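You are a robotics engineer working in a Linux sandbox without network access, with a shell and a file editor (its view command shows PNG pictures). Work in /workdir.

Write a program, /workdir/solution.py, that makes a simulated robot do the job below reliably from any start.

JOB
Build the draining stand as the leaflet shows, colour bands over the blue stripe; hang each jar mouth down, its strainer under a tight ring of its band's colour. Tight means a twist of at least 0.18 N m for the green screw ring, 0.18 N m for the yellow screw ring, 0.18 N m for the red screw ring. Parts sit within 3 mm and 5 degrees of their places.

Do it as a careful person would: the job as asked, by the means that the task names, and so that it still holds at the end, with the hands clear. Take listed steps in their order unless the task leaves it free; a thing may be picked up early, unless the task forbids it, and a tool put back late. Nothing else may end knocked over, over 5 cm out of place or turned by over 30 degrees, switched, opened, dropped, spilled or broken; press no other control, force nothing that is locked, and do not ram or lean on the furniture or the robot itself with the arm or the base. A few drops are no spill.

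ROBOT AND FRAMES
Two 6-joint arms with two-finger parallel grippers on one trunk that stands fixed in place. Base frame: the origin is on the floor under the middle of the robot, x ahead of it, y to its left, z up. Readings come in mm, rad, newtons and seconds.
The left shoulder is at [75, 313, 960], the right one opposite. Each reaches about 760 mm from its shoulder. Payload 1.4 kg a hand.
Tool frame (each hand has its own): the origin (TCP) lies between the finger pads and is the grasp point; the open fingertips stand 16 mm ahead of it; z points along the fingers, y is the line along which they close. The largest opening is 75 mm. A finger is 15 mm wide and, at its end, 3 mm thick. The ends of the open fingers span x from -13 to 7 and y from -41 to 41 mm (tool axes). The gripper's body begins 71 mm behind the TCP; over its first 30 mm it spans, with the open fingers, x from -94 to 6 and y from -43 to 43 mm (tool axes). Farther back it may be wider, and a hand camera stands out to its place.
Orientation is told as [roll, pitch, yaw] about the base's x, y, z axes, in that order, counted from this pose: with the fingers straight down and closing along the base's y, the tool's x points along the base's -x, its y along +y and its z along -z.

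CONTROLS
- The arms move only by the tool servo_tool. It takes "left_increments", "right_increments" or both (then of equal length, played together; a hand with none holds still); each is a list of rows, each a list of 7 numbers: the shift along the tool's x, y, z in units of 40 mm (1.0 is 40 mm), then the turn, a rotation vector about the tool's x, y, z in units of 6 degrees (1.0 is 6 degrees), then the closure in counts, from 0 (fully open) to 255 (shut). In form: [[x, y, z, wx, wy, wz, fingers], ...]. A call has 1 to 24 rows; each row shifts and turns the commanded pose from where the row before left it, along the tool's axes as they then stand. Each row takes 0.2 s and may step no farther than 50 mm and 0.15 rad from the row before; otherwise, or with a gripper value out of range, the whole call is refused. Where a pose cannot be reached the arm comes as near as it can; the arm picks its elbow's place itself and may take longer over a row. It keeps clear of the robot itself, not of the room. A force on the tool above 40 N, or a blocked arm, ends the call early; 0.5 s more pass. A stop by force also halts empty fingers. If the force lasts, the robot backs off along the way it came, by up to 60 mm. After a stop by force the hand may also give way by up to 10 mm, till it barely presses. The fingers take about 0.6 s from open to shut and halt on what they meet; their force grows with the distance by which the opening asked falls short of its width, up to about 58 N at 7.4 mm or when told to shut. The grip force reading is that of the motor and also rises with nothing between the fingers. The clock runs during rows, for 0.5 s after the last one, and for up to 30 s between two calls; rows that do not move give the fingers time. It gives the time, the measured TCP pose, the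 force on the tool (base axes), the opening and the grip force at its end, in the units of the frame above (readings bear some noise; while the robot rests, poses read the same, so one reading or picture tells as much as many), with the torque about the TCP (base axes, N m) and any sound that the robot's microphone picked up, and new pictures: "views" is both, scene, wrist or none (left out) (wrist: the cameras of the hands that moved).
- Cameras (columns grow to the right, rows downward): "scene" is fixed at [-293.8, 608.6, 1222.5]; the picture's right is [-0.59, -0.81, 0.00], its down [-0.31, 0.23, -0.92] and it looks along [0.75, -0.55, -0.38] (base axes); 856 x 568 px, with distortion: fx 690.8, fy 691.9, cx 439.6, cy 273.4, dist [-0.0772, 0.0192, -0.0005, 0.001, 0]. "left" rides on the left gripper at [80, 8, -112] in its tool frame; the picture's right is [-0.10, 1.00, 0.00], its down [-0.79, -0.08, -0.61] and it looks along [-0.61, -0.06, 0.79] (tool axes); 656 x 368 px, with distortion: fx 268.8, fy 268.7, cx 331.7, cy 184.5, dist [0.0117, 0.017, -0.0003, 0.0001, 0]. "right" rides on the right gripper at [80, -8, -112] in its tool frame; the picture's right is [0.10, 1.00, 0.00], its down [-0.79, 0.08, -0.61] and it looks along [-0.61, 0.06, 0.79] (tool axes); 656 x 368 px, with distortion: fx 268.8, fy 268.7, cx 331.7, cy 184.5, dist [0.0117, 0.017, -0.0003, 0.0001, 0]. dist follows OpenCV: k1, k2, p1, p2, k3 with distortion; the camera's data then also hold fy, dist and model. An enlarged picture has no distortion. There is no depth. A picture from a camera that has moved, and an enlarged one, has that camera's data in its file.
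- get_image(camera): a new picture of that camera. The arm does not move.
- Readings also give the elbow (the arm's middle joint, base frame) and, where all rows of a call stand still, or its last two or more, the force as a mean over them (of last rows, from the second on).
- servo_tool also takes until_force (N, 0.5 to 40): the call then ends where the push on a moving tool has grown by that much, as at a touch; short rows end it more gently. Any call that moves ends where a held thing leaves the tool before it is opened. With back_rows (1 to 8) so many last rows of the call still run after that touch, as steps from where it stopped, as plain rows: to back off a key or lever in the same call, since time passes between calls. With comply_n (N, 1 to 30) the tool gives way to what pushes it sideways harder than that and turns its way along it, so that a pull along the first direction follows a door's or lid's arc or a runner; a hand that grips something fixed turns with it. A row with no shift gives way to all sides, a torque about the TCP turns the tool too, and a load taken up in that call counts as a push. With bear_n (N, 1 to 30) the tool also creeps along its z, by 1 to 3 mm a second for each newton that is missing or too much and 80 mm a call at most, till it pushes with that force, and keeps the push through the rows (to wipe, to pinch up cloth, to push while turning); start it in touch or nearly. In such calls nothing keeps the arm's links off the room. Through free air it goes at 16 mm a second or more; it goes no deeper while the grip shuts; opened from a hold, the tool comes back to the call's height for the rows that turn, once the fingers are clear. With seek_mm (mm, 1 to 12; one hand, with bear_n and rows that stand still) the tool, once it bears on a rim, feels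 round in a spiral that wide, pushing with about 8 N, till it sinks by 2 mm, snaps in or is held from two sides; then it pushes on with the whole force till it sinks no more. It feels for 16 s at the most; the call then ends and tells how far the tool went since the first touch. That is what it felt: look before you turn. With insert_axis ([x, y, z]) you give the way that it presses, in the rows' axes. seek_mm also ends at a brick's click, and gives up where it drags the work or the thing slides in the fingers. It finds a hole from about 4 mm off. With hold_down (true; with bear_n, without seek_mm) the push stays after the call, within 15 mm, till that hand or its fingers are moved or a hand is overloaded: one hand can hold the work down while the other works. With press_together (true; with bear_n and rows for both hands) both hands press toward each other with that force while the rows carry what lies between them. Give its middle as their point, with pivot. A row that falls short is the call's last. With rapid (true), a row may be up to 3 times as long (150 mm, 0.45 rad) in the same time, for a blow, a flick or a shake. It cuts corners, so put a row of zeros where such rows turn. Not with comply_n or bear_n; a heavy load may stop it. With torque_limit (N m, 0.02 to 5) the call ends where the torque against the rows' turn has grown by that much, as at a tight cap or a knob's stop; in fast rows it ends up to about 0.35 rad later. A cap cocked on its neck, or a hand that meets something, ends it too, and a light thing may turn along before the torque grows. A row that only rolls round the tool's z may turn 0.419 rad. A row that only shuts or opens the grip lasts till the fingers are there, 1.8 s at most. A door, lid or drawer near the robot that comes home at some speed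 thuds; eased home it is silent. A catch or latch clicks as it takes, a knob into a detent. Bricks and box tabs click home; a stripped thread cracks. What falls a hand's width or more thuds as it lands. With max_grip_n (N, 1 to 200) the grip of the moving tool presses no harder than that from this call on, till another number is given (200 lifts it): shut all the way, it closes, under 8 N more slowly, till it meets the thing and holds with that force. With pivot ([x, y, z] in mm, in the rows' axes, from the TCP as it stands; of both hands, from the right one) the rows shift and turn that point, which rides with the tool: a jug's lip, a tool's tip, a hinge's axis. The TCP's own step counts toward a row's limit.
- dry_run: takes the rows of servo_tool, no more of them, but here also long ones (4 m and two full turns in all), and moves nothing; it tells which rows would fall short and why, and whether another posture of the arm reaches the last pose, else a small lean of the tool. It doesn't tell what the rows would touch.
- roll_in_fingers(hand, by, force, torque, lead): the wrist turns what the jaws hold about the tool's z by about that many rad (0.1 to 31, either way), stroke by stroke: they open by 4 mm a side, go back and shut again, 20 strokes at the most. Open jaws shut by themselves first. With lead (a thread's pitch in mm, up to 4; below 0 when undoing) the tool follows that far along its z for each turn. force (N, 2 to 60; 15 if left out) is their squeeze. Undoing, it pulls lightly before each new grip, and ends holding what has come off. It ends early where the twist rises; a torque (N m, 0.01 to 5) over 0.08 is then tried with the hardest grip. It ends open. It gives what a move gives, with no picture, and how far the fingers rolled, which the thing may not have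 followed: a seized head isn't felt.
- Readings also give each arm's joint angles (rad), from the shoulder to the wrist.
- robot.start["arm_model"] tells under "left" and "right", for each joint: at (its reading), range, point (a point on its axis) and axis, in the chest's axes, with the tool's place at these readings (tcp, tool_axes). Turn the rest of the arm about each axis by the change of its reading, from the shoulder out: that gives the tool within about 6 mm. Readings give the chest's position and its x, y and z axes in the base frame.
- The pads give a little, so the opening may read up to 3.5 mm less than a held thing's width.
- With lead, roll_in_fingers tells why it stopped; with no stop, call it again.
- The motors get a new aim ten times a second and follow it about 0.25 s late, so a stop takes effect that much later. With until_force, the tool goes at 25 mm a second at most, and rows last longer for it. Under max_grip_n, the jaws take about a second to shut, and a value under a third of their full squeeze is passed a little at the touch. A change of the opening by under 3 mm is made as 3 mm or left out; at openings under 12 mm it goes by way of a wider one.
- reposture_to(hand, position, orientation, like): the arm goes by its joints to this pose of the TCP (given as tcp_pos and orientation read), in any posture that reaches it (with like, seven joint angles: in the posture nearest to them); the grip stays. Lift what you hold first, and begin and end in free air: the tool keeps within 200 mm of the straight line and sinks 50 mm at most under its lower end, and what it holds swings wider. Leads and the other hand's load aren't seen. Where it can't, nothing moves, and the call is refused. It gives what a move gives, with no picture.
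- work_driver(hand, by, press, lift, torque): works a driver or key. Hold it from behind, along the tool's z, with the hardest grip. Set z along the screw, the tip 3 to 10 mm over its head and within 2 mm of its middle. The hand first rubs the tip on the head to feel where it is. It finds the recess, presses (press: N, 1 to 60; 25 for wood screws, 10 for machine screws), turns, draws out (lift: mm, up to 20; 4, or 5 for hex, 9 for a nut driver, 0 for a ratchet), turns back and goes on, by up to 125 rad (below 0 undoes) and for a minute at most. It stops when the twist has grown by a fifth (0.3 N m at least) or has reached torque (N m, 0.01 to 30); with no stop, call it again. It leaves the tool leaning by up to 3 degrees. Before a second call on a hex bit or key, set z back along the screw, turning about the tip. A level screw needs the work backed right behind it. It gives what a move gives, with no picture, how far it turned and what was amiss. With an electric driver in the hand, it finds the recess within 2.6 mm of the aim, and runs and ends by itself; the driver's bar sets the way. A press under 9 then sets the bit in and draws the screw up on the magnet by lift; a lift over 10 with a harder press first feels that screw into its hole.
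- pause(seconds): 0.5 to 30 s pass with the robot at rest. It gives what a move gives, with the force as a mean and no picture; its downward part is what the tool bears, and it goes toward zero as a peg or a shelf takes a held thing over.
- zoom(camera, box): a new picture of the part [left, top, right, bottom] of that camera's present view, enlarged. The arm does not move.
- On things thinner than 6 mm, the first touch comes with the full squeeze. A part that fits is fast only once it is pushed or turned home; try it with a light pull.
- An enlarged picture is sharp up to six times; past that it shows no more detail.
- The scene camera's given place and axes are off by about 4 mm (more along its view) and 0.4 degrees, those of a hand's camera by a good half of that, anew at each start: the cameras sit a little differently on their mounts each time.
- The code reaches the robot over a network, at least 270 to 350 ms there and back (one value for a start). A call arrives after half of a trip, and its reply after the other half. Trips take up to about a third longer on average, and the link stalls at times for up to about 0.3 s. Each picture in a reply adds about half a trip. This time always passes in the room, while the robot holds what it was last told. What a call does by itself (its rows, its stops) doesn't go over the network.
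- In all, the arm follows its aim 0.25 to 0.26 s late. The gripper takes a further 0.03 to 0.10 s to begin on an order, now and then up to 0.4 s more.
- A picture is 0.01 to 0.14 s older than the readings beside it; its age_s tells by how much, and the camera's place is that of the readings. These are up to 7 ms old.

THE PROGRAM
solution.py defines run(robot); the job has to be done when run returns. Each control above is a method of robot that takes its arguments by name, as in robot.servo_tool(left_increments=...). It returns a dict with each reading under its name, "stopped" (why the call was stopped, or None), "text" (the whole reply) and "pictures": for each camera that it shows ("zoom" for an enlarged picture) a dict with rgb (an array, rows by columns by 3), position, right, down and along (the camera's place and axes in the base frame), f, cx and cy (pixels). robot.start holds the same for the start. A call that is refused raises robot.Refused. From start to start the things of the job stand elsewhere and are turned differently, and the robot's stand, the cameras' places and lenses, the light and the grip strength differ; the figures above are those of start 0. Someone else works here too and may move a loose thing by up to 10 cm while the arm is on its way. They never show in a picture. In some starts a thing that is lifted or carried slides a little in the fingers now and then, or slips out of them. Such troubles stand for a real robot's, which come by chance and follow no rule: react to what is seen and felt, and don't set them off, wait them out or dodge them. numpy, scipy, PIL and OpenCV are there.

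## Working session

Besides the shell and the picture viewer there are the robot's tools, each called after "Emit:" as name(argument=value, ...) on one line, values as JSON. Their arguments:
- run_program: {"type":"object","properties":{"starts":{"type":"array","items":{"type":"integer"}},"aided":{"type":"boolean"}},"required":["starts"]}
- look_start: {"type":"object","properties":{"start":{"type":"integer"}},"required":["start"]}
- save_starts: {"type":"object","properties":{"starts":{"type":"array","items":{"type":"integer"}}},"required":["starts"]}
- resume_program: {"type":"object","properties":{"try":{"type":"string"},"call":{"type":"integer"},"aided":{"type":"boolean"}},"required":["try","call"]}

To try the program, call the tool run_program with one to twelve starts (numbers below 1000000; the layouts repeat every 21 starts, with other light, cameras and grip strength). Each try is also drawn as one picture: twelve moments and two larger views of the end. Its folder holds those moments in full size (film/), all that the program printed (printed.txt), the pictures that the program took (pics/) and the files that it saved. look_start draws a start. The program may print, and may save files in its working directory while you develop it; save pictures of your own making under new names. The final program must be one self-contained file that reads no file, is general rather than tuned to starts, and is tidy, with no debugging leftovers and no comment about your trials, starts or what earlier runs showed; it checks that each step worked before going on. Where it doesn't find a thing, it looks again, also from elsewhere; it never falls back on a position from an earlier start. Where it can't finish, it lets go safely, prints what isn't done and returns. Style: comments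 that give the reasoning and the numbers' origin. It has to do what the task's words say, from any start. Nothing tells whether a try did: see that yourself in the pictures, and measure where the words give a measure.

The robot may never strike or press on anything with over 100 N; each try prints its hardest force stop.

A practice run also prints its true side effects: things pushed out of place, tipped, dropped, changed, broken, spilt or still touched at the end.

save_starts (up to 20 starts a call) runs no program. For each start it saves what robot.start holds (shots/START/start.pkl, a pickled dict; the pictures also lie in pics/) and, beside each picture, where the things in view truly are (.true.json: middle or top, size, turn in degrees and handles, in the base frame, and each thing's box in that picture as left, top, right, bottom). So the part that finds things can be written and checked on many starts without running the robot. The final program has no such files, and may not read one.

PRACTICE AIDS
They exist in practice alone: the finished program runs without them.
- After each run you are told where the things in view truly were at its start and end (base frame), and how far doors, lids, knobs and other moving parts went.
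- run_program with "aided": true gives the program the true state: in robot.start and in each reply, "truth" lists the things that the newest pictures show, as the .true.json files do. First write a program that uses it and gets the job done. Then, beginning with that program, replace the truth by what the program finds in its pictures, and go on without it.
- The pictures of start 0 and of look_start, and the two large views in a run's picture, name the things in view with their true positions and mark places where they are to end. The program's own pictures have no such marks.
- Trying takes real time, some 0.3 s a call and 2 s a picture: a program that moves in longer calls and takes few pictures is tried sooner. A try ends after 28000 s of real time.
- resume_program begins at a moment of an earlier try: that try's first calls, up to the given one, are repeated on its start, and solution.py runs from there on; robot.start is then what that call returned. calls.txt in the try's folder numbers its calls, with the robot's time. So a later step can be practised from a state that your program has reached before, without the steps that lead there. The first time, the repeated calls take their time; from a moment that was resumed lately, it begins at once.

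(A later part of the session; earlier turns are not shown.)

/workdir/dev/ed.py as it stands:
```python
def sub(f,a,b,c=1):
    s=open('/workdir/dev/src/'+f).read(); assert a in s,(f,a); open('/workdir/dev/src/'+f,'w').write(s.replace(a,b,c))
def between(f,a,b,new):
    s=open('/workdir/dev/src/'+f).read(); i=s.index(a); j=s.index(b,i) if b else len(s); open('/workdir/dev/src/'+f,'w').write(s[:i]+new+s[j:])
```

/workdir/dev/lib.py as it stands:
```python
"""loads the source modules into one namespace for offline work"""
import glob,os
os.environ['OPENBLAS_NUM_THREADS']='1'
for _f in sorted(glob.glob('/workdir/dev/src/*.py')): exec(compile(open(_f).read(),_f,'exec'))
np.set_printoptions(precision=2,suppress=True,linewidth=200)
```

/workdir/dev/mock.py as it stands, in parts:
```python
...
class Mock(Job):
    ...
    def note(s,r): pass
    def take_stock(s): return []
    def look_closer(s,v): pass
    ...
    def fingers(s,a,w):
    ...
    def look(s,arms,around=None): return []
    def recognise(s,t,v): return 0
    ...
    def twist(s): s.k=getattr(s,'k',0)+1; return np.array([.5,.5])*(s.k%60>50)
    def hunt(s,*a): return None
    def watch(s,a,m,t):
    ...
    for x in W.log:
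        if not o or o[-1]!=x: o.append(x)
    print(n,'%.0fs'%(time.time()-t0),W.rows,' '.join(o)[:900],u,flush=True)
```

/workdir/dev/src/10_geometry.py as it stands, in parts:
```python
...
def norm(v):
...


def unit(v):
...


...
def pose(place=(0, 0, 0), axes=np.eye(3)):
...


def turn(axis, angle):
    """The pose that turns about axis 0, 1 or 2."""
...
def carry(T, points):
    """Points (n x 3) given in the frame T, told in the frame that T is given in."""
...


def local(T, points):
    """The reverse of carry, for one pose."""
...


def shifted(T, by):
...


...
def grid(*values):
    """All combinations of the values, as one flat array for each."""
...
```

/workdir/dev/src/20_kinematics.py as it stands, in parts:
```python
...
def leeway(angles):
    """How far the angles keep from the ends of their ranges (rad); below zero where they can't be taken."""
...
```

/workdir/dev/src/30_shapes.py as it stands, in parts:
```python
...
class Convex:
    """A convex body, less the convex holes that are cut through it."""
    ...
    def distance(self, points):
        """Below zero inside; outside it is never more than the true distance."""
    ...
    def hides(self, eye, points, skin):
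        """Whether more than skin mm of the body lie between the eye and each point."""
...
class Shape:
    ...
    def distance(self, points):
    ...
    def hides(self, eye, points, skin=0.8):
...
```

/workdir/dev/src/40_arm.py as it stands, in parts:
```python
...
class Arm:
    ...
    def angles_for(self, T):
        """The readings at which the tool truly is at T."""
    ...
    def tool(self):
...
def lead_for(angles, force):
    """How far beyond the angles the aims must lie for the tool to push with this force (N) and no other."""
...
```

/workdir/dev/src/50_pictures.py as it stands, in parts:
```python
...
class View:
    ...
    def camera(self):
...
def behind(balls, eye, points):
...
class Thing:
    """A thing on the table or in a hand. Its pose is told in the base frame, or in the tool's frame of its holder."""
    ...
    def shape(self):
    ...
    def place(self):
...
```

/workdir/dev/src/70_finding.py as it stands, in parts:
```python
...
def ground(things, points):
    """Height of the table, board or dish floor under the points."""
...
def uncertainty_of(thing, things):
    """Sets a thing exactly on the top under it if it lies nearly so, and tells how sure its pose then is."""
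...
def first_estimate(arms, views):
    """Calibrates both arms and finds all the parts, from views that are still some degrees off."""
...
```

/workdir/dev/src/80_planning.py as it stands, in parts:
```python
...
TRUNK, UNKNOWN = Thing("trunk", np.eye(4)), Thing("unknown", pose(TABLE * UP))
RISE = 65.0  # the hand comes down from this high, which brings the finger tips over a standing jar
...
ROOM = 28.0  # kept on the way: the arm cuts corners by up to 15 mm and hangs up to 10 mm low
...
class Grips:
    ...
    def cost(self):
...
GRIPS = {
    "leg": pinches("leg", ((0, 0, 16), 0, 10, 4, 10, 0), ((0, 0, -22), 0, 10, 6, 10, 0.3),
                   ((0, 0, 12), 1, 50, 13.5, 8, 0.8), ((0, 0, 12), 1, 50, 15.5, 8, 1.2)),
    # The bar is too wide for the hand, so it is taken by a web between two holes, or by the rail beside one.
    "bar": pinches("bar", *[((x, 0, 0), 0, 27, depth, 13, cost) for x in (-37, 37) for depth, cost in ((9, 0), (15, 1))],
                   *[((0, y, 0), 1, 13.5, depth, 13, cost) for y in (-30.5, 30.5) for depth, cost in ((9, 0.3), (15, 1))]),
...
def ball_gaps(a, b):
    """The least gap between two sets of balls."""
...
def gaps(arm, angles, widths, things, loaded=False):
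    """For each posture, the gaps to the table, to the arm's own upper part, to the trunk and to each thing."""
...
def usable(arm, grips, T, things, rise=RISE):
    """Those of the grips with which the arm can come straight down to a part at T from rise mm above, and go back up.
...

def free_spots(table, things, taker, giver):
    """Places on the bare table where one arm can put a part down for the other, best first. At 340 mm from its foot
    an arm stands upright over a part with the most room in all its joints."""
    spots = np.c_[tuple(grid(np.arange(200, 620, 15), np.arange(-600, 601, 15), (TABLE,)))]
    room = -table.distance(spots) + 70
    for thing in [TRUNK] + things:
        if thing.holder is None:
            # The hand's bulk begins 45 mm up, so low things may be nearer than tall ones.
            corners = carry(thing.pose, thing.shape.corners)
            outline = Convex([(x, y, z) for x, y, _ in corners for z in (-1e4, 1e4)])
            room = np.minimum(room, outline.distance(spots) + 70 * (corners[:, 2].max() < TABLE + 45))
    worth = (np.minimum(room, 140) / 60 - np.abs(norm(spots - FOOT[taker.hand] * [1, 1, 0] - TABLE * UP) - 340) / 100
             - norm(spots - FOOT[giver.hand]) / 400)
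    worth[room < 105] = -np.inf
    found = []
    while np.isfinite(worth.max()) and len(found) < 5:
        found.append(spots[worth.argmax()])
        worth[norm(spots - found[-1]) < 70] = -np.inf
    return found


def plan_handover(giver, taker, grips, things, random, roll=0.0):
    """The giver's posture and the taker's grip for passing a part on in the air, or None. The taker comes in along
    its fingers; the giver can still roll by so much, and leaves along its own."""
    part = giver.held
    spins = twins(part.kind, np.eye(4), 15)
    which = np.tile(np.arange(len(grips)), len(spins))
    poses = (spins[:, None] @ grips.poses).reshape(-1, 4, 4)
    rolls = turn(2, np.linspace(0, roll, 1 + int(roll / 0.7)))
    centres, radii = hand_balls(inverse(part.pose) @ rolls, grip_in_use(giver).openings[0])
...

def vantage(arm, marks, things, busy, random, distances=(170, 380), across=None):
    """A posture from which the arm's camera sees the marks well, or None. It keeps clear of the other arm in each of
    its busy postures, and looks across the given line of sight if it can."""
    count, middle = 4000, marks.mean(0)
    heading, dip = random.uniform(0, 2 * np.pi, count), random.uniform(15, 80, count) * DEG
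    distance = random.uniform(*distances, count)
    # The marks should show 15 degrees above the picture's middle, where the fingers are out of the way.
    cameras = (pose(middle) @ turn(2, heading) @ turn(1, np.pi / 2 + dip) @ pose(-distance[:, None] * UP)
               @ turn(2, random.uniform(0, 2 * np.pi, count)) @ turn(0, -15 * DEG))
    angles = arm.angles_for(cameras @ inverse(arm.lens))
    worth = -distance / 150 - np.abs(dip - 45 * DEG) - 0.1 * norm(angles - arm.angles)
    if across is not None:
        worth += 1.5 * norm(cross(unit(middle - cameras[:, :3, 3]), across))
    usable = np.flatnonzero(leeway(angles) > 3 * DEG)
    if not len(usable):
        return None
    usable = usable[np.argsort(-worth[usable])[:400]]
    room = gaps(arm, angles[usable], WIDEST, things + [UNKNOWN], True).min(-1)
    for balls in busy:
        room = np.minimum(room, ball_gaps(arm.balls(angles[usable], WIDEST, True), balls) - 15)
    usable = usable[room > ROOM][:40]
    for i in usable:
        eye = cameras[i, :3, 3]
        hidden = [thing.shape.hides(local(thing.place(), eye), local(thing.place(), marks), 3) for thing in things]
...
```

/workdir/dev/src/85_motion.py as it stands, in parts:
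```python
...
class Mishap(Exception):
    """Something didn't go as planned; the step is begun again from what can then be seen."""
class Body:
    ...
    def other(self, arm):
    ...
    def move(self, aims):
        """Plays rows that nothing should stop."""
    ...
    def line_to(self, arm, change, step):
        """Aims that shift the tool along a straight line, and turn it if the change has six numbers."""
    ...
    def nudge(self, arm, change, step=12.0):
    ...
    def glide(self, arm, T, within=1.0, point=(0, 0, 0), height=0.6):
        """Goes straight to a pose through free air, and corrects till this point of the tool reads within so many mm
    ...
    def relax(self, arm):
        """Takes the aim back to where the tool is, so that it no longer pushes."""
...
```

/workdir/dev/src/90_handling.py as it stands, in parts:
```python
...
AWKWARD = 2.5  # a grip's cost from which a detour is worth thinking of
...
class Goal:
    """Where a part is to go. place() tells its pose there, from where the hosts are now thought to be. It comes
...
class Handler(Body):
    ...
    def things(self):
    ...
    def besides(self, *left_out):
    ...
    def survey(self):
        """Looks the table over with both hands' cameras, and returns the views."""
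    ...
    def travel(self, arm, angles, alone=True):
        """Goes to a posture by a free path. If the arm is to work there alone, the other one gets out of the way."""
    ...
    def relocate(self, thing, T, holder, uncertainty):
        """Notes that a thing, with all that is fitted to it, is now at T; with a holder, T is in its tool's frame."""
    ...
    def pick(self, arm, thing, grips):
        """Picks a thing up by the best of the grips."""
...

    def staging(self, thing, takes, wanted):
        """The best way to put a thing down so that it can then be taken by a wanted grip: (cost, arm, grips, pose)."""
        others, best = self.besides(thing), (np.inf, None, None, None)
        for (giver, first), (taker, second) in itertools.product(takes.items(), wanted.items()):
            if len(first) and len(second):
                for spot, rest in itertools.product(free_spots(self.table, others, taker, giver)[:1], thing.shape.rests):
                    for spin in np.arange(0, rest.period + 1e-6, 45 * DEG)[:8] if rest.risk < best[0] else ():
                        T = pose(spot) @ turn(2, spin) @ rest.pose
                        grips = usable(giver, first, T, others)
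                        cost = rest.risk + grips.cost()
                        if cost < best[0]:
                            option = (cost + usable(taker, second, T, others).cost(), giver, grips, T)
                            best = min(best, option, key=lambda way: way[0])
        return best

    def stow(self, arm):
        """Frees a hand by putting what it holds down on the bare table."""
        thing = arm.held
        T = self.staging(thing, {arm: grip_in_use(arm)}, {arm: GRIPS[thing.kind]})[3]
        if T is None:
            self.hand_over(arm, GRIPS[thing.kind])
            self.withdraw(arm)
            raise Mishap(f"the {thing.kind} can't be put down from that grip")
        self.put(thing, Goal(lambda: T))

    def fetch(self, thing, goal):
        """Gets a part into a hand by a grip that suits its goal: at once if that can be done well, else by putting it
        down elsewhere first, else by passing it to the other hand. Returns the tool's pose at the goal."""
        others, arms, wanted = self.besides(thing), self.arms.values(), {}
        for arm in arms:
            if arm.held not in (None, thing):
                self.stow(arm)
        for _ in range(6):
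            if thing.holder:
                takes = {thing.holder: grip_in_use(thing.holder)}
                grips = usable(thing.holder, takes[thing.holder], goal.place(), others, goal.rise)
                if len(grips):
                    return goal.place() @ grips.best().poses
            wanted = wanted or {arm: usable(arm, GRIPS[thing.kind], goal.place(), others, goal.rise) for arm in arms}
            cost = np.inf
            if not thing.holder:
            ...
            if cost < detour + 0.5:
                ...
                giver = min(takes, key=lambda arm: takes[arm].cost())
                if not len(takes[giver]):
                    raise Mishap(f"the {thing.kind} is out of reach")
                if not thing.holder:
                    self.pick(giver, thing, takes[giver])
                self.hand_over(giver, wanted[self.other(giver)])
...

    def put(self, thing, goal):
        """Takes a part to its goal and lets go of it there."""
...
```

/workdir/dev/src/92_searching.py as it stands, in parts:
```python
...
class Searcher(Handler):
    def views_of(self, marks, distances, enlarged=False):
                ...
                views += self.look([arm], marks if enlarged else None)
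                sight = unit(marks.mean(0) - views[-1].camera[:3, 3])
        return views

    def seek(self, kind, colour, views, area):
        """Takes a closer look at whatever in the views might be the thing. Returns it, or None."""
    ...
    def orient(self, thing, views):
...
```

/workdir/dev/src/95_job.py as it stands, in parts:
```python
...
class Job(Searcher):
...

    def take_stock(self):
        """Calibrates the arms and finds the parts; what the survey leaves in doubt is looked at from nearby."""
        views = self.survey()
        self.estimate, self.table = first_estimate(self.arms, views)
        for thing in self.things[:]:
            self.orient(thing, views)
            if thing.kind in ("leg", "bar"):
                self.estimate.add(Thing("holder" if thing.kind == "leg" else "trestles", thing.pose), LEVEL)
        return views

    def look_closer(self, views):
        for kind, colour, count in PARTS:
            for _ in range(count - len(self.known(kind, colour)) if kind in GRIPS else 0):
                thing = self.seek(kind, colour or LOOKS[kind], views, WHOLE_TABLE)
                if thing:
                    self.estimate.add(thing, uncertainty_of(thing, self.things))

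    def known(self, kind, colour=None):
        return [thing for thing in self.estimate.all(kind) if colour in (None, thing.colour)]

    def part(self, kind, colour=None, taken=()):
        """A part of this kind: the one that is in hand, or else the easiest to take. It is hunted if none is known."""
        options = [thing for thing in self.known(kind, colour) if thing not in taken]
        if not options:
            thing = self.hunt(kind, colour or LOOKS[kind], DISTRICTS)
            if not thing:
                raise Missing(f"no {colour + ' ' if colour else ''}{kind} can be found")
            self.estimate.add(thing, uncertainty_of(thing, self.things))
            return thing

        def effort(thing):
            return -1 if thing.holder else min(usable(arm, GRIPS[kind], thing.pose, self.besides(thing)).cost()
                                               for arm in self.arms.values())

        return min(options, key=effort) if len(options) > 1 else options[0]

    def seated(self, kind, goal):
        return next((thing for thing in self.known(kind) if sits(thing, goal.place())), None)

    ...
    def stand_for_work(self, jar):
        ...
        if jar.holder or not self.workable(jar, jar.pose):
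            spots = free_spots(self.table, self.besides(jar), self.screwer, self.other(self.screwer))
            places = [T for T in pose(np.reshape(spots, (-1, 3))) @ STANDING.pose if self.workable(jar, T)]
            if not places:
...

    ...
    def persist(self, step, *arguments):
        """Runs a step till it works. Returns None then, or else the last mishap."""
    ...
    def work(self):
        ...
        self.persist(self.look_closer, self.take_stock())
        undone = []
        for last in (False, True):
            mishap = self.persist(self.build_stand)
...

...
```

```bash
cd /workdir/dev; python - <<'EOF'
from ed import *
sub('92_searching.py','views[-1].camera[:3, 3])','(arm.tool() @ arm.lens)[:3, 3])')
EOF
sed -i "s/if not o or o\[-1\]!=x: o.append(x)/if not o or o[-1]!=x or x[0]!='<': o.append(x)/" mock.py
(python mock.py 0 2 4 6 8 10 12 14 16 18 20 > o1.txt 2>&1 &); timeout 570 python mock.py 1 3 5 7 9 11 13 15 17 19 > o2.txt 2>&1; sort -n o1.txt o2.txt | cut -c1-700
```

```text
0 45s 1796 L:leg24/0.3 L:leg42/0.5 L:bar24/0.3 L:jar6/0.3 R:str0/0.5 L:rin18/0.8 H0.4 | R:jar36/0.5 R:str12/0.5 L:rin18/0.7 H0.4 | | (inf inf) <<hang_jar: the jar is out of reach>> (inf inf) <<hang_jar: the jar is out of reach>> (inf inf) <<hang_jar: the jar is out of reach>> (inf inf) <<hang_jar: the jar is out of reach>> (inf inf) <<hang_jar: the jar is out of reach>> (inf inf) <<hang_jar: the jar is out of reach>> (inf inf) <<hang_jar: the jar is out of reach>> (inf inf) <<hang_jar: the jar is out of reach>> (inf inf) <<hang_jar: the jar is out of reach>> (inf inf) <<hang_jar: the jar is out of reach>> (inf inf) <<hang_jar: the jar is out of reach>> (inf inf) <<hang_jar: the jar is out of
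1 35s 2600 L:leg6/0.3 L:leg24/0.3 BLIND L:bar18/0.3 R:str0/0.5 (inf inf) L:rin0/0.8 H1.0 H0.7 | R:jar0/0.3 R:str0/0.5 R:rin48/1.1 H0.4 | | R:jar24/0.4 R:str0/0.5 R:rin30/0.8 H0.3 | | []
2 28s 2255 L:leg6/0.3 L:leg6/0.3 L:bar18/0.3 R:str0/0.5 L:rin0/0.7 H0.3 | R:str19/0.7 L:rin42/1.0 H0.3 | | R:str30/0.7 L:rin18/0.8 H0.4 | | []
3 32s 2340 L:leg12/0.3 L:leg42/0.5 BLIND L:bar18/0.3 R:str0/0.4 L:rin42/1.0 H0.2 | R:jar18/0.3 R:str0/0.5 L:rin12/0.7 BLIND H0.4 | | (inf 2.0) R:jar43/0.7 R:jar24/0.6 R:str24/0.8 BLIND R:rin0/0.7 BLIND H0.4 | | []
4 32s 2272 L:leg6/0.3 L:leg6/0.3 L:bar18/0.3 R:str0/0.5 L:rin18/0.8 BLIND H0.2 | R:str0/0.5 BLIND L:rin24/0.8 H0.2 | | R:jar72/1.5 R:str0/0.5 (inf inf) L:rin3/0.7 BLIND H0.6 BLIND H0.2 | | []
5 36s 2334 L:leg6/0.3 L:leg12/0.3 BLIND L:bar18/0.3 R:str0/0.5 (inf inf) L:rin0/0.8 H0.6 BLIND H0.2 | BLIND R:jar26/1.0 R:str24/0.6 BLIND L:rin0/0.6 BLIND H0.3 | | L:jar54/1.8 R:str36/0.7 L:rin0/0.6 BLIND H0.3 | | []
6 38s 2177 L:leg30/0.4 L:leg30/0.4 L:bar18/0.3 R:str24/0.7 L:rin48/1.1 H0.3 | BLIND R:jar18/0.3 R:str41/1.2 (inf 1.5) L:rin0/1.1 R:rin0/0.7 H0.3 | | (inf 1.8) R:jar12/0.5 R:jar48/0.5 (inf inf) <<hang_jar: the strainer is out of reach>> (inf inf) <<hang_jar: the strainer is out of reach>> (inf inf) <<hang_jar: the strainer is out of reach>> (inf inf) <<hang_jar: the strainer is out of reach>> (inf inf) <<hang_jar: the strainer is out of reach>> (inf inf) <<hang_jar: the strainer is out of reach>> (inf inf) <<hang_jar: the strainer is out of reach>> (inf inf) <<hang_jar: the strainer is out of reach>> (inf inf) <<hang_jar: the strainer is out of reach>> (inf inf) <<hang_jar: the strainer is ou
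7 38s 2469 L:leg12/0.3 L:leg36/0.4 BLIND L:bar18/0.3 R:jar0/0.3 R:str0/0.5 BLIND L:rin12/0.7 H0.3 | (inf 2.0) R:jar30/0.7 L:jar48/0.5 R:str0/0.5 BLIND L:rin12/0.7 BLIND H0.5 | | L:jar66/0.8 R:str0/0.6 L:rin12/0.7 H0.5 | | []
8 32s 2330 L:leg24/0.3 (inf 3.3) L:leg24/0.5 L:leg54/1.5 L:bar24/0.3 R:str0/0.5 L:rin30/0.9 H0.3 | R:jar0/0.3 R:str0/0.5 BLIND L:rin12/0.7 BLIND H0.4 | | R:jar36/0.5 R:str0/0.5 BLIND L:rin12/0.7 BLIND H0.2 | | []
9 31s 2323 L:leg18/0.3 L:leg24/0.5 L:bar18/0.3 L:str12/0.5 L:rin12/0.7 H0.2 | R:jar30/0.5 R:str0/0.5 L:rin12/0.7 H0.4 | | R:jar18/0.3 R:str36/0.7 L:rin36/1.0 H0.3 | | []
10 47s 1766 L:leg12/0.3 L:leg30/0.4 BLIND L:bar18/0.3 R:str6/0.5 (inf inf) L:rin0/0.8 H0.7 H0.4 | R:str0/0.5 L:rin0/0.6 H0.4 | | R:jar36/0.5 (inf inf) <<hang_jar: the strainer is out of reach>> (inf inf) <<hang_jar: the strainer is out of reach>> (inf inf) <<hang_jar: the strainer is out of reach>> (inf inf) <<hang_jar: the strainer is out of reach>> (inf inf) <<hang_jar: the strainer is out of reach>> (inf inf) <<hang_jar: the strainer is out of reach>> (inf inf) <<hang_jar: the strainer is out of reach>> (inf inf) <<hang_jar: the strainer is out of reach>> (inf inf) <<hang_jar: the strainer is out of reach>> (inf inf) <<hang_jar: the strainer is out of reach>> (inf inf) <<hang_jar: the str
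11 33s 2180 L:leg12/0.3 L:leg48/0.5 BLIND L:bar18/0.3 R:str0/0.5 L:rin30/0.9 H0.3 | R:jar0/0.3 R:str0/0.5 BLIND L:rin18/0.7 BLIND H0.4 | | R:jar36/0.5 R:str12/0.9 L:rin18/0.7 BLIND H0.3 | | []
12 38s 2829 L:leg12/0.3 L:leg18/0.3 L:bar18/0.3 R:jar30/0.5 R:str14/0.6 (inf 1.5) L:rin0/1.1 R:rin0/0.7 H0.3 | BLIND R:jar30/0.4 R:str18/0.5 (inf 1.5) L:rin0/1.1 R:rin0/0.7 H0.4 | | R:jar36/0.5 R:str48/1.0 R:rin55/1.5 BLIND H0.3 | | []
13 50s 1997 L:leg18/0.3 L:leg30/0.4 L:bar18/0.3 R:str0/0.5 L:rin48/1.0 H0.4 | (inf 2.0) R:jar36/0.7 L:jar48/0.5 L:str6/0.5 L:rin6/0.7 H0.3 | | R:jar48/0.7 (inf inf) <<hang_jar: the strainer is out of reach>> (inf inf) <<hang_jar: the strainer is out of reach>> (inf inf) <<hang_jar: the strainer is out of reach>> (inf inf) <<hang_jar: the strainer is out of reach>> (inf inf) <<hang_jar: the strainer is out of reach>> (inf inf) <<hang_jar: the strainer is out of reach>> (inf inf) <<hang_jar: the strainer is out of reach>> (inf inf) <<hang_jar: the strainer is out of reach>> (inf inf) <<hang_jar: the strainer is out of reach>> (inf inf) <<hang_jar: the strainer is out of reach>> (inf inf) <<han
14 34s 2585 L:leg30/0.4 L:leg54/0.6 L:bar24/0.3 R:jar5/0.3 R:str0/0.5 L:rin24/0.8 H0.5 | R:jar48/0.6 R:str0/0.5 BLIND L:rin24/0.8 H0.4 | | (inf 2.1) R:jar48/0.9 L:jar42/0.5 R:str48/1.6 R:rin24/0.9 H0.3 | | []
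15 32s 2639 L:leg30/0.4 L:leg36/0.4 L:bar18/0.3 R:str24/0.6 L:rin48/1.0 H0.3 | (inf 1.8) R:jar0/0.4 R:jar48/0.5 R:str0/0.5 (inf 1.5) L:rin0/1.1 R:rin0/0.7 H0.4 | | L:jar72/1.5 R:str21/0.6 BLIND R:rin42/1.0 H0.4 | | []
16 33s 2308 L:leg0/0.3 L:leg24/0.4 BLIND L:bar18/0.3 R:str0/0.5 (inf 1.5) L:rin0/1.1 R:rin0/0.7 H0.4 | R:str18/0.5 BLIND L:rin0/0.6 H0.4 | | R:jar0/0.3 L:str8/0.6 BLIND L:rin6/0.6 BLIND H0.2 | | []
17 30s 2450 L:leg24/0.3 L:leg48/0.6 L:bar24/0.3 R:str0/0.5 L:rin36/0.9 H0.3 | L:jar60/0.9 R:str12/0.5 L:rin18/0.7 H0.4 | | (inf 2.8) R:jar48/2.3 L:jar42/0.5 R:str24/0.6 L:rin18/0.7 BLIND H0.3 | | []
19 40s 2858 L:leg18/0.3 L:leg18/0.3 L:bar18/0.3 R:jar24/0.4 R:str0/0.5 (inf 1.5) L:rin0/1.1 R:rin0/0.7 H0.4 | (inf 2.0) R:jar42/0.7 R:jar30/0.5 R:str0/0.5 (inf 1.5) L:rin0/1.1 R:rin0/0.7 H0.4 | | R:jar48/0.6 R:str8/0.6 (inf 1.5) L:rin0/1.1 R:rin0/0.7 H0.3 | | []
```

```bash
cd /workdir/dev; sort -n o1.txt | tail -2 | cut -c1-400; cat > t_a.py <<'EOF'
from mock import *
for n in range(21):
    W=Mock(n); dish=W.estimate.all('dish')[0]
    stand=[Thing('leg',dish.pose@pose((x,0,45))) for x in ENDS]+[Thing('bar',dish.pose@pose(BAR_HEIGHT*UP))]+[Thing('capped jar',dish.pose@pose((x,0,BAR_HEIGHT+37),DOWN)) for x in HOLES]
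    o=''
    for t in W.things:
        if t.kind in('jar','strainer','ring'):
            fixed=[q for q in W.besides(t) if q.kind not in GRIPS]
            c=[min(usable(a,GRIPS[t.kind],t.pose,th).cost() for a in W.arms.values()) for th in (W.besides(t),fixed,fixed+stand)]
            if max(c)>1.6: o+=' %s%s tilt%.0f %s;'%(t.kind,t.pose[:3,3].round(),np.arccos(min(1,t.pose[2,2]))/DEG,np.round(c,1))
    print(n,o,flush=True)
EOF
timeout 560 python t_a.py
```

```text
16 33s 2308 L:leg0/0.3 L:leg24/0.4 BLIND L:bar18/0.3 R:str0/0.5 (inf 1.5) L:rin0/1.1 R:rin0/0.7 H0.4 | R:str18/0.5 BLIND L:rin0/0.6 H0.4 | | R:jar0/0.3 L:str8/0.6 BLIND L:rin6/0.6 BLIND H0.2 | | []
18 34s 2292 L:leg6/0.3 L:leg36/0.4 BLIND L:bar18/0.3 R:str0/0.5 (inf 1.4) L:rin0/1.1 R:rin0/0.7 H0.4 | R:str0/0.5 L:rin48/1.0 H0.3 | | R:jar48/0.6 R:str6/0.5 BLIND R:rin0/0.6 BLIND H0.4 | | []
0  jar[651. -49. 763.] tilt90 [1.5 1.5 inf]; strainer[ 786. -378.  742.] tilt0 [inf inf inf];
1 
2 
3 
4 
5 
6  strainer[658. 110. 742.] tilt0 [0.3 0.3 inf];
7  jar[ 651. -202.  763.] tilt90 [inf 0.3 0.3];
8 
9 
10  strainer[ 749. -364.  742.] tilt0 [inf inf inf];
11 
12 
13  strainer[ 434. -384.  742.] tilt0 [inf inf inf];
14 
15 
16 
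17 
18 
19 
20 
```

```bash
cd /workdir/dev; python - <<'EOF'
from ed import *
f='80_planning.py'
between(f,'def free_spots','def plan_handover','''def free_spots(table, things, taker, giver, room_needed):
    """Places on the table or a board where one arm can put a part down for the other, best first. At 340 mm from its
    foot an arm stands upright over a part with the most room in all its joints."""
    spots = np.c_[tuple(grid(np.arange(200, 620, 15), np.arange(-600, 601, 15), (0,)))]
    spots[:, 2] = ground(things, spots)
    room = 70 - table.distance(spots)
    for thing in [TRUNK] + things:
        if thing.holder is None:
            corners = carry(thing.pose, thing.shape.corners)
            away = Convex([(x, y, z) for x, y, _ in corners for z in (-1e4, 1e4)]).distance(spots)
            # The hand's bulk begins 45 mm up, so low things may be nearer than tall ones, or the dish that gets tall.
            low = corners[:, 2].max() < TABLE + 45 and thing.kind != "dish"
            room = np.minimum(room, np.abs(away) + 70 if thing.kind == "board" else away + 55 * low)
    out = {arm: norm((spots - FOOT[arm.hand])[:, :2]) for arm in (taker, giver)}
    worth = np.minimum(room, room_needed + 35) / 60 - np.abs(out[taker] - 340) / 120 - np.maximum(out[giver] - 400, 0) / 150
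    worth[room < room_needed] = -np.inf
    found = []
    while np.isfinite(worth.max()) and len(found) < 8:
        found.append(spots[worth.argmax()])
        worth[norm(spots - found[-1]) < 50] = -np.inf
    return found


''')
between(f,'''    usable = np.flatnonzero(leeway(angles) > 3 * DEG)''',None,'''    reachable, free = np.flatnonzero(leeway(angles) > 3 * DEG), []
    for some in np.array_split(reachable[np.argsort(-worth[reachable])], 1 + len(reachable) // 200):
        if len(some) and len(free) < 40:
            room = gaps(arm, angles[some], WIDEST, things + [UNKNOWN], True).min(-1)
            for balls in busy:
                room = np.minimum(room, ball_gaps(arm.balls(angles[some], WIDEST, True), balls) - 15)
            free += some[room > ROOM][:40].tolist()
    for i in free:
        eye = cameras[i, :3, 3]
        hidden = [thing.shape.hides(local(thing.place(), eye), local(thing.place(), marks), 3) for thing in things]
        worth[i] -= 4 * np.any(hidden + [behind(balls, eye, marks) for balls in busy], 0).mean()
    return angles[max(free, key=lambda i: worth[i])] if free else None
''')
sub(f,'''    count, middle = 4000, marks.mean(0)''','''    count, middle = 12000, marks.mean(0)''')
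sub(f,'distances=(170, 380)','distances=(170, 450)')
f='90_handling.py'
between(f,'    def staging','    def stow','''    def staging(self, thing, takes, wanted):
        """The best way to put a thing down so that it can then be taken by a wanted grip: (cost, arm, grips, pose)."""
        others, best = self.besides(thing), (np.inf, None, None, None)
        pairs = [(giver, taker, free_spots(self.table, others, taker, giver, 65 + min(thing.shape.radius, 150) * 0.7))
                 for giver in takes for taker in wanted if len(takes[giver]) and len(wanted[taker])]
        for rank in range(4):
            for (giver, taker, spots), rest in itertools.product(pairs, thing.shape.rests):
                if rank < len(spots) and rest.risk < best[0]:
                    for spin in np.arange(0, rest.period + 1e-6, 45 * DEG)[:8]:
                        T = pose(spots[rank]) @ turn(2, spin) @ rest.pose
                        grips = usable(giver, takes[giver], T, others)
                        cost = rest.risk + grips.cost()
                        if cost < best[0]:
                            option = (cost + usable(taker, wanted[taker], T, others).cost(), giver, grips, T)
                            best = min(best, option, key=lambda way: way[0])
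            if best[0] < AWKWARD:
                break
        return best

    def draw_in(self, thing):
        """Drags a thing nearer that no grip reaches. On its side the hand can lie flatter, and so reach 45 mm farther;
        the shut fingers' tips press on the thing's top with 4 N, and hold better there than it does on the table."""
        arm = min(self.arms.values(), key=lambda arm: norm(thing.pose[:3, 3] - FOOT[arm.hand]))
        outward = (thing.pose[:3, 3] - FOOT[arm.hand]) * [1, 1, 0]
        pull = -unit(outward) * np.clip(norm(outward) - 650, 30, 90)
        side, tilt = grid((-90, 90), np.arange(40, 66, 2))
        axes = turn(2, np.arctan2(outward[1], outward[0])) @ turn(1, np.pi - tilt * DEG) @ turn(2, side * DEG)

        def tools():
            return pose([*thing.pose[:2, 3], carry(thing.pose, thing.shape.corners)[:, 2].max()]) @ axes @ pose((-2, 0, -16))

        ease = np.inf
        for offset in (0 * UP, pull, RISE * UP, pull + RISE * UP):
            angles = arm.angles_for(shifted(tools(), offset))
            room = gaps(arm, np.nan_to_num(angles), 0, self.besides(thing)).min(-1)
            ease = np.minimum(ease, np.minimum(leeway(angles) / DEG, room - 2))
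        best = ease.argmax()
        if ease[best] < 0 or norm(outward) < 600:
            raise Mishap(f"the {thing.kind} is out of reach")
        self.fingers(arm, 2)
        self.travel(arm, arm.angles_for(shifted(tools()[best], RISE * UP)))
        if self.recognise(thing, self.look([arm])) > 12:
            raise Mishap(f"the {thing.kind} has moved")
        self.glide(arm, shifted(tools()[best], 15 * UP), 2)
        self.glide(arm, shifted(tools()[best], 2 * UP), 2)
        aims = self.line_to(arm, pull - 2 * UP, 5)
        aims = np.vstack([arm.aim, arm.aim, aims])
        self.move({arm: aims + lead_for(aims, -4 * UP)})
        self.relax(arm)
        self.nudge(arm, RISE * UP)
        self.relocate(thing, shifted(thing.pose, pull), None, LEVEL)
        self.recognise(thing, self.look([arm]))

''')
sub(f,'''                if not len(takes[giver]):
                    raise Mishap(f"the {thing.kind} is out of reach")
''','''                if not len(takes[giver]):
                    self.draw_in(thing)
                    continue
''')
f='95_job.py'
between(f,'    def take_stock','    def known','''    def take_stock(self):
        """Calibrates the arms and finds the parts. Returns the views."""
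        views = self.survey()
        self.estimate, self.table = first_estimate(self.arms, views)
        for thing in self.things[:]:
            self.orient(thing, views)
            if thing.kind in ("leg", "bar"):
                self.estimate.add(Thing("holder" if thing.kind == "leg" else "trestles", thing.pose), LEVEL)
        return views

    def look_closer(self, views):
        """Looks from nearby for the parts that the survey has left in doubt."""
        for kind, colour, count in PARTS:
            for _ in range(count - len(self.known(kind, colour)) if kind in GRIPS else 0):
                thing = self.seek(kind, colour or LOOKS[kind], views, WHOLE_TABLE) or self.hunt(kind, colour or LOOKS[kind], DISTRICTS)
                if thing:
                    self.estimate.add(thing, uncertainty_of(thing, self.things))

    def effort(self, thing, obstacles):
        return -1 if thing.holder else min(usable(arm, GRIPS[thing.kind], thing.pose, obstacles).cost() for arm in self.arms.values())

    def clear_site(self):
        """Sets the parts aside that the finished stand would put out of reach."""
        dish = self.part("dish")
        stand = [Thing("bar", dish.pose @ pose(BAR_HEIGHT * UP))]
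        stand += [Thing("capped jar", stand[0].pose @ pose((x, 0, BAR_HALF + JAR_SHOULDER), DOWN)) for x in HOLES]
        fixed = [thing for thing in self.things if thing.kind not in GRIPS]
        for thing in self.known("jar") + self.known("strainer") + self.known("ring"):
            if thing.holder:
                self.stow(thing.holder)
            elif dish.distance(thing.pose[:3, 3]) < 200 and self.effort(thing, fixed + stand) > max(self.effort(thing, fixed), 1) + 0.5:
                takes = {arm: usable(arm, GRIPS[thing.kind], thing.pose, self.besides(thing)) for arm in self.arms.values()}
                _, arm, grips, T = self.staging(thing, takes, {arm: GRIPS[thing.kind] for arm in takes})
                if arm:
                    self.pick(arm, thing, grips)
                    self.put(thing, Goal(lambda: T))

''')
between(f,'''
        def effort(thing):''','    def seated','''        return min(options, key=lambda thing: self.effort(thing, self.besides(thing))) if options[1:] else options[0]

''')
sub(f,'''self.screwer, self.other(self.screwer))
''','''self.screwer, self.other(self.screwer), 95)
''')
sub(f,'''        undone = []
''','''        self.persist(self.clear_site)
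        undone = []
''')
EOF
sed -i "s/if not o or o\[-1\]!=x or x\[0\]!='<': o.append(x)/if x[0] not in '<(' or x not in o[-4:]: o.append(x)/" mock.py
sed -i "s/    def hunt(s,\*a): return None/    def hunt(s,*a): return None\n    def draw_in(s,t): s.log.append('DRAW'); Job.draw_in(s,t)/" mock.py
(python mock.py 0 6 10 8 12 16 20 > o1.txt 2>&1 &); timeout 570 python mock.py 1 4 5 7 13 19  > o2.txt 2>&1; sleep 30; sort -n o1.txt o2.txt | cut -c1-600
```

```text
0 42s 2395 L:jar55/2.9 L:leg24/0.3 L:leg36/1.2 L:bar24/0.3 R:str0/0.5 L:rin12/0.7 H0.3 | L:jar6/0.3 R:str12/0.5 L:rin12/0.7 H0.3 | | R:jar36/0.5 (inf inf) DRAW R:str48/0.9 L:rin12/0.7 H0.4 | | []
1 48s 2477 L:leg6/0.3 L:leg24/0.3 L:bar18/0.3 R:str0/0.5 (inf 1.4) L:rin0/1.1 R:rin0/0.7 H0.2 | R:jar0/0.3 R:str0/0.5 L:rin0/0.6 H0.4 | | R:jar24/0.4 R:str0/0.5 L:rin0/0.6 H0.3 | | []
4 42s 2370 L:leg6/0.3 L:leg6/0.3 L:bar18/0.3 R:str0/0.5 L:rin18/0.8 H0.3 | R:str0/0.5 L:rin24/0.8 H0.4 | | L:jar18/0.3 R:str0/0.5 L:rin5/0.6 H0.2 | | []
5 45s 2514 L:leg6/0.3 L:leg12/0.3 L:bar18/0.3 R:str0/0.5 (inf 1.7) L:rin30/1.5 R:rin0/0.7 H0.3 | R:jar26/1.0 R:str24/0.6 L:rin0/0.6 H0.4 | | L:jar54/1.8 R:str36/0.7 L:rin0/0.6 H0.4 | | []
6 37s 2600 L:str36/1.0 L:leg30/0.4 L:leg30/0.4 L:bar18/0.3 R:str24/0.6 L:rin48/1.1 H0.3 | R:jar18/0.3 R:str24/0.7 L:rin18/0.8 H0.4 | | (2.8 1.8) R:jar12/0.5 R:jar48/0.5 R:str41/1.2 L:rin18/0.8 H0.3 | | []
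7 49s 2685 L:leg12/0.3 L:leg36/0.4 L:bar18/0.3 R:jar0/0.3 R:str0/0.5 L:rin12/0.7 H0.3 | (inf 2.0) R:jar30/0.7 L:jar48/0.6 R:str0/0.5 L:rin12/0.7 H0.3 | | L:jar66/0.8 R:str0/0.6 L:rin12/0.7 H0.4 | | []
8 44s 2436 L:leg24/0.3 (inf 2.2) L:leg24/0.5 R:leg24/0.4 L:bar24/0.3 R:str0/0.5 L:rin30/0.9 H0.5 | R:jar0/0.3 R:str0/0.5 L:rin0/0.6 H0.2 | | R:jar36/0.5 R:str0/0.5 L:rin0/0.7 H0.4 | | []
10 39s 2369 L:leg12/0.3 L:leg30/0.4 L:bar18/0.3 R:str6/0.5 (inf 1.8) L:rin36/1.5 R:rin6/0.7 H0.3 | R:str0/0.5 L:rin0/0.6 H0.4 | | R:jar36/0.5 (inf inf) DRAW R:str48/0.9 L:rin12/0.7 H0.3 | | []
12 48s 2511 L:leg12/0.3 L:leg18/0.3 L:bar18/0.3 R:jar30/0.5 R:str14/0.6 L:rin0/0.7 H0.3 | R:jar30/0.4 R:str18/0.5 L:rin0/0.6 H0.4 | | R:jar36/0.5 R:str48/1.0 L:rin15/0.5 H0.3 | | []
13 60s 1987 L:leg18/0.3 L:leg30/0.4 L:bar18/0.3 R:str0/0.5 L:rin48/1.0 H0.5 | (inf 2.0) R:jar36/0.7 L:jar48/0.5 L:str6/0.5 L:rin6/0.7 H0.5 | | R:jar48/0.7 (inf inf) DRAW <<hang_jar: the strainer is out of reach>> DRAW DRAW (inf inf) DRAW <<hang_jar: the strainer is out of reach>> DRAW DRAW (inf inf) DRAW <<hang_jar: the strainer is out of reach>> DRAW DRAW (inf inf) DRAW <<hang_jar: the strainer is out of reach>> DRAW DRAW (inf inf) DRAW <<hang_jar: the strainer is out of reach>> DRAW ['the green jar (the strainer is out of reach)']
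16 46s 2419 L:leg0/0.3 L:leg24/0.4 L:bar18/0.3 R:str0/0.5 (inf 1.5) L:rin0/1.1 R:rin0/0.7 H0.2 | R:str18/0.5 L:rin0/0.6 H0.3 | | R:jar0/0.3 L:str8/0.6 L:rin0/0.6 H0.2 | | []
19 43s 2554 L:leg18/0.3 L:leg18/0.3 L:bar18/0.3 R:jar24/0.4 R:str0/0.5 L:rin0/0.7 H0.3 | (inf 2.0) R:jar42/0.7 R:jar30/0.5 R:str0/0.5 L:rin0/0.7 H0.2 | | R:jar48/0.6 R:str8/0.6 L:rin0/0.7 H0.3 | | []
20 42s 2329 L:leg6/0.3 L:leg24/0.3 L:bar18/0.3 R:str0/0.5 L:rin30/0.9 BLIND H0.3 | R:jar0/0.3 R:str0/0.5 L:rin0/0.6 H0.4 | | (inf 2.2) R:jar24/0.6 R:jar31/0.8 R:str0/0.5 R:rin6/0.7 H0.3 | | []
```

```bash
cd /workdir/dev; wc -l src/*.py; cat devrun.py; cat ../solution.py
```

```text
   103 src/10_geometry.py
    61 src/20_kinematics.py
   236 src/30_shapes.py
   108 src/40_arm.py
   261 src/50_pictures.py
   113 src/60_estimate.py
   263 src/70_finding.py
   261 src/80_planning.py
   136 src/85_motion.py
   374 src/90_handling.py
   118 src/92_searching.py
   318 src/95_job.py
  2352 total
"""development harness: counts calls, traces fits, compares with the truth, saves checkpoints"""
import lib
from lib import *
import pickle,time,sys,traceback
KINDS={'drip dish':'dish','holed bar':'bar','stand leg':'leg','sprouting jar':'jar','mesh strainer':'strainer','draining stand parts board':'board','draining stand leaflet':'leaflet','napkin':'cloth'}
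SS=np.array([1,1,1,1/DEG,1/DEG,1/DEG])
class Spy:
    def __init__(s,robot,n=0): s.r=robot; s.n=n; s.start=robot.start; s.Refused=robot.Refused; s.truth=robot.start.get('truth',[]); s.t=0; s.log=open('trace.txt','w',buffering=1)
    def __getattr__(s,k):
        f=getattr(s.r,k)
        def g(**kw):
            r=f(**kw); s.n+=1
            if r.get('truth'): s.truth=r['truth']
            s.t=r.get('time',s.t)
            o={a:b for a,b in kw.items() if 'increments' not in a}
            for h in HANDS:
                if h+'_increments' in kw or kw.get('hand')==h:
                    R=np.array(kw.get(h+'_increments',[[0]*7]))
                    s.log.write('%d %.0fs %s %s rows %d sum %s grip %d -> p %s w %.1f f %s t %s %s\n'%(s.n,s.t,k,h[0],len(R),(R[:,:6].sum(0)*[40,40,40,6,6,6]).round(1),R[-1,6],r[h+'_tcp_pos'],r[h+'_grip_width'],r.get(h+'_mean force',r[h+'_ft_force']),r[h+'_torque'],o or ''))
            if r.get('stopped') or 'sound' in r or 'short' in r.get('text',''): 
                m=[l for l in r['text'].split('\n') if not l.startswith(('left','right','chest','time','truth'))]; s.log.write('   !! %s\n'%m); print('   !!',s.n,m,flush=True)
            return r
        return g
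def overlay(v,things,others):
    im=v.image.copy()
    for s in sightings([v],things,others):
        for q,sd in zip(s.locate()[1],s.side): cv2.circle(im,tuple((q*16).astype(int)),16,(255,0,255) if sd else (0,255,255),-1,cv2.LINE_AA,4)
    return im
def say(w,*a):
    t='[%d %.0fs] '%(w.robot.n,w.robot.t)+' '.join(map(str,a)); print(t,flush=True); w.robot.log.write('# '+t+'\n')
def fixes(seen):
    o=''
    for f in seen:
        for s in f.seen:
            m=difference(f.thing.seen_from(f.view),f.view.camera@f.pose); u=unit(f.thing.seen_from(f.view)[:3,3]-f.view.camera[:3,3])
            o+='%s:%s %d %.0f%% (%.1f %.1f c%.0f) '%(f.view.stance.arm.hand[0],f.thing.kind[:4],len(s.edges),100*(s.misses()<s.reach/2.5).mean(),norm(cross(m[:3],u)),m[:3]@u,m@f.sureness@m)
    return o
def trace(w,what,*a):
    if what=='recognise':
        thing,trial,merit,views=a; say(w,'recognise',thing.kind,'held' if thing.holder else thing.pose[:3,3].round(),'merit %.2f'%merit,(difference(thing.pose,trial.pose)*SS).round(1))
        for v in views: cv2.imwrite('r%04d%s%s.jpg'%(w.robot.n,thing.kind[:3],v.stance.arm.hand[0]),overlay(v,[trial],w.besides(thing))[...,::-1])
        keep(w,'r%04d%s'%(w.robot.n,thing.kind[:3]),views,[thing])
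    elif what=='measure':
        things,seen,views=a
        say(w,'measure',fixes(seen),'wob',*[(v.stance.wobble*SS).round(1) for v in views])
        for v in views: cv2.imwrite('m%04d%s.jpg'%(w.robot.n,v.stance.arm.hand[0]),overlay(v,things,w.things)[...,::-1])
        keep(w,'m%04d'%w.robot.n,views,things)
    else: say(w,what,*a)
KEEP=True
def keep(w,name,views,things):
    if KEEP:
        maps=[v.maps for v in views]
        for v in views: v.maps={}
        pickle.dump((views,things,w.estimate,w.table),open(name+'.pkl','wb'))
        for v,m in zip(views,maps): v.maps=m
_note=lib.Body.note
def note(w,reply):
    _note(w,reply)
_play=lib.Body.play
def play(w,aims,**o):
    r=_play(w,aims,**o)
    with open('lag.txt','a') as f:
        for a in aims: f.write(' '.join(map(str,[w.robot.n,HANDS.index(a.hand),*a.aim,*a.angles,*a.force,*a.torque]))+'\n')
    return r
lib.Body.play=play
lib.Handler.trace=trace
def save(w,name):
    d={k:v for k,v in w.__dict__.items() if k not in('robot','reply')}; d['n']=w.robot.n
    pickle.dump(d,open('state_%s.pkl'%name,'wb')); say(w,'saved',name)
def restore(cls,robot,path):
    d=pickle.load(open(path,'rb')); w=cls.__new__(cls); w.robot=Spy(robot,d.pop('n')); w.__dict__.update(d); w.reply=robot.start
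    return w
def truth(w,*kinds):
    return [(t['name'][:14],t['centre'],t.get('yaw'),t.get('tilt')) for t in w.robot.truth if any(k in t['name'] for k in kinds)]
import sys; sys.path.insert(0,'/workdir/dev')
from devrun import *
def run(robot):
    w=Handler(Spy(robot)); L=[robot.start]; p=w.play
    def play(aims,**o):
        r=p(aims,**o)
        if o.get('views'): L.append(dict(w.reply,cmd={h:a.aim.copy() for h,a in w.arms.items()}))
        return r
    w.play=play; w.survey()
    for r in L: r['pictures'].pop('scene',None)
    pickle.dump(L,open('survey.pkl','wb'))
```

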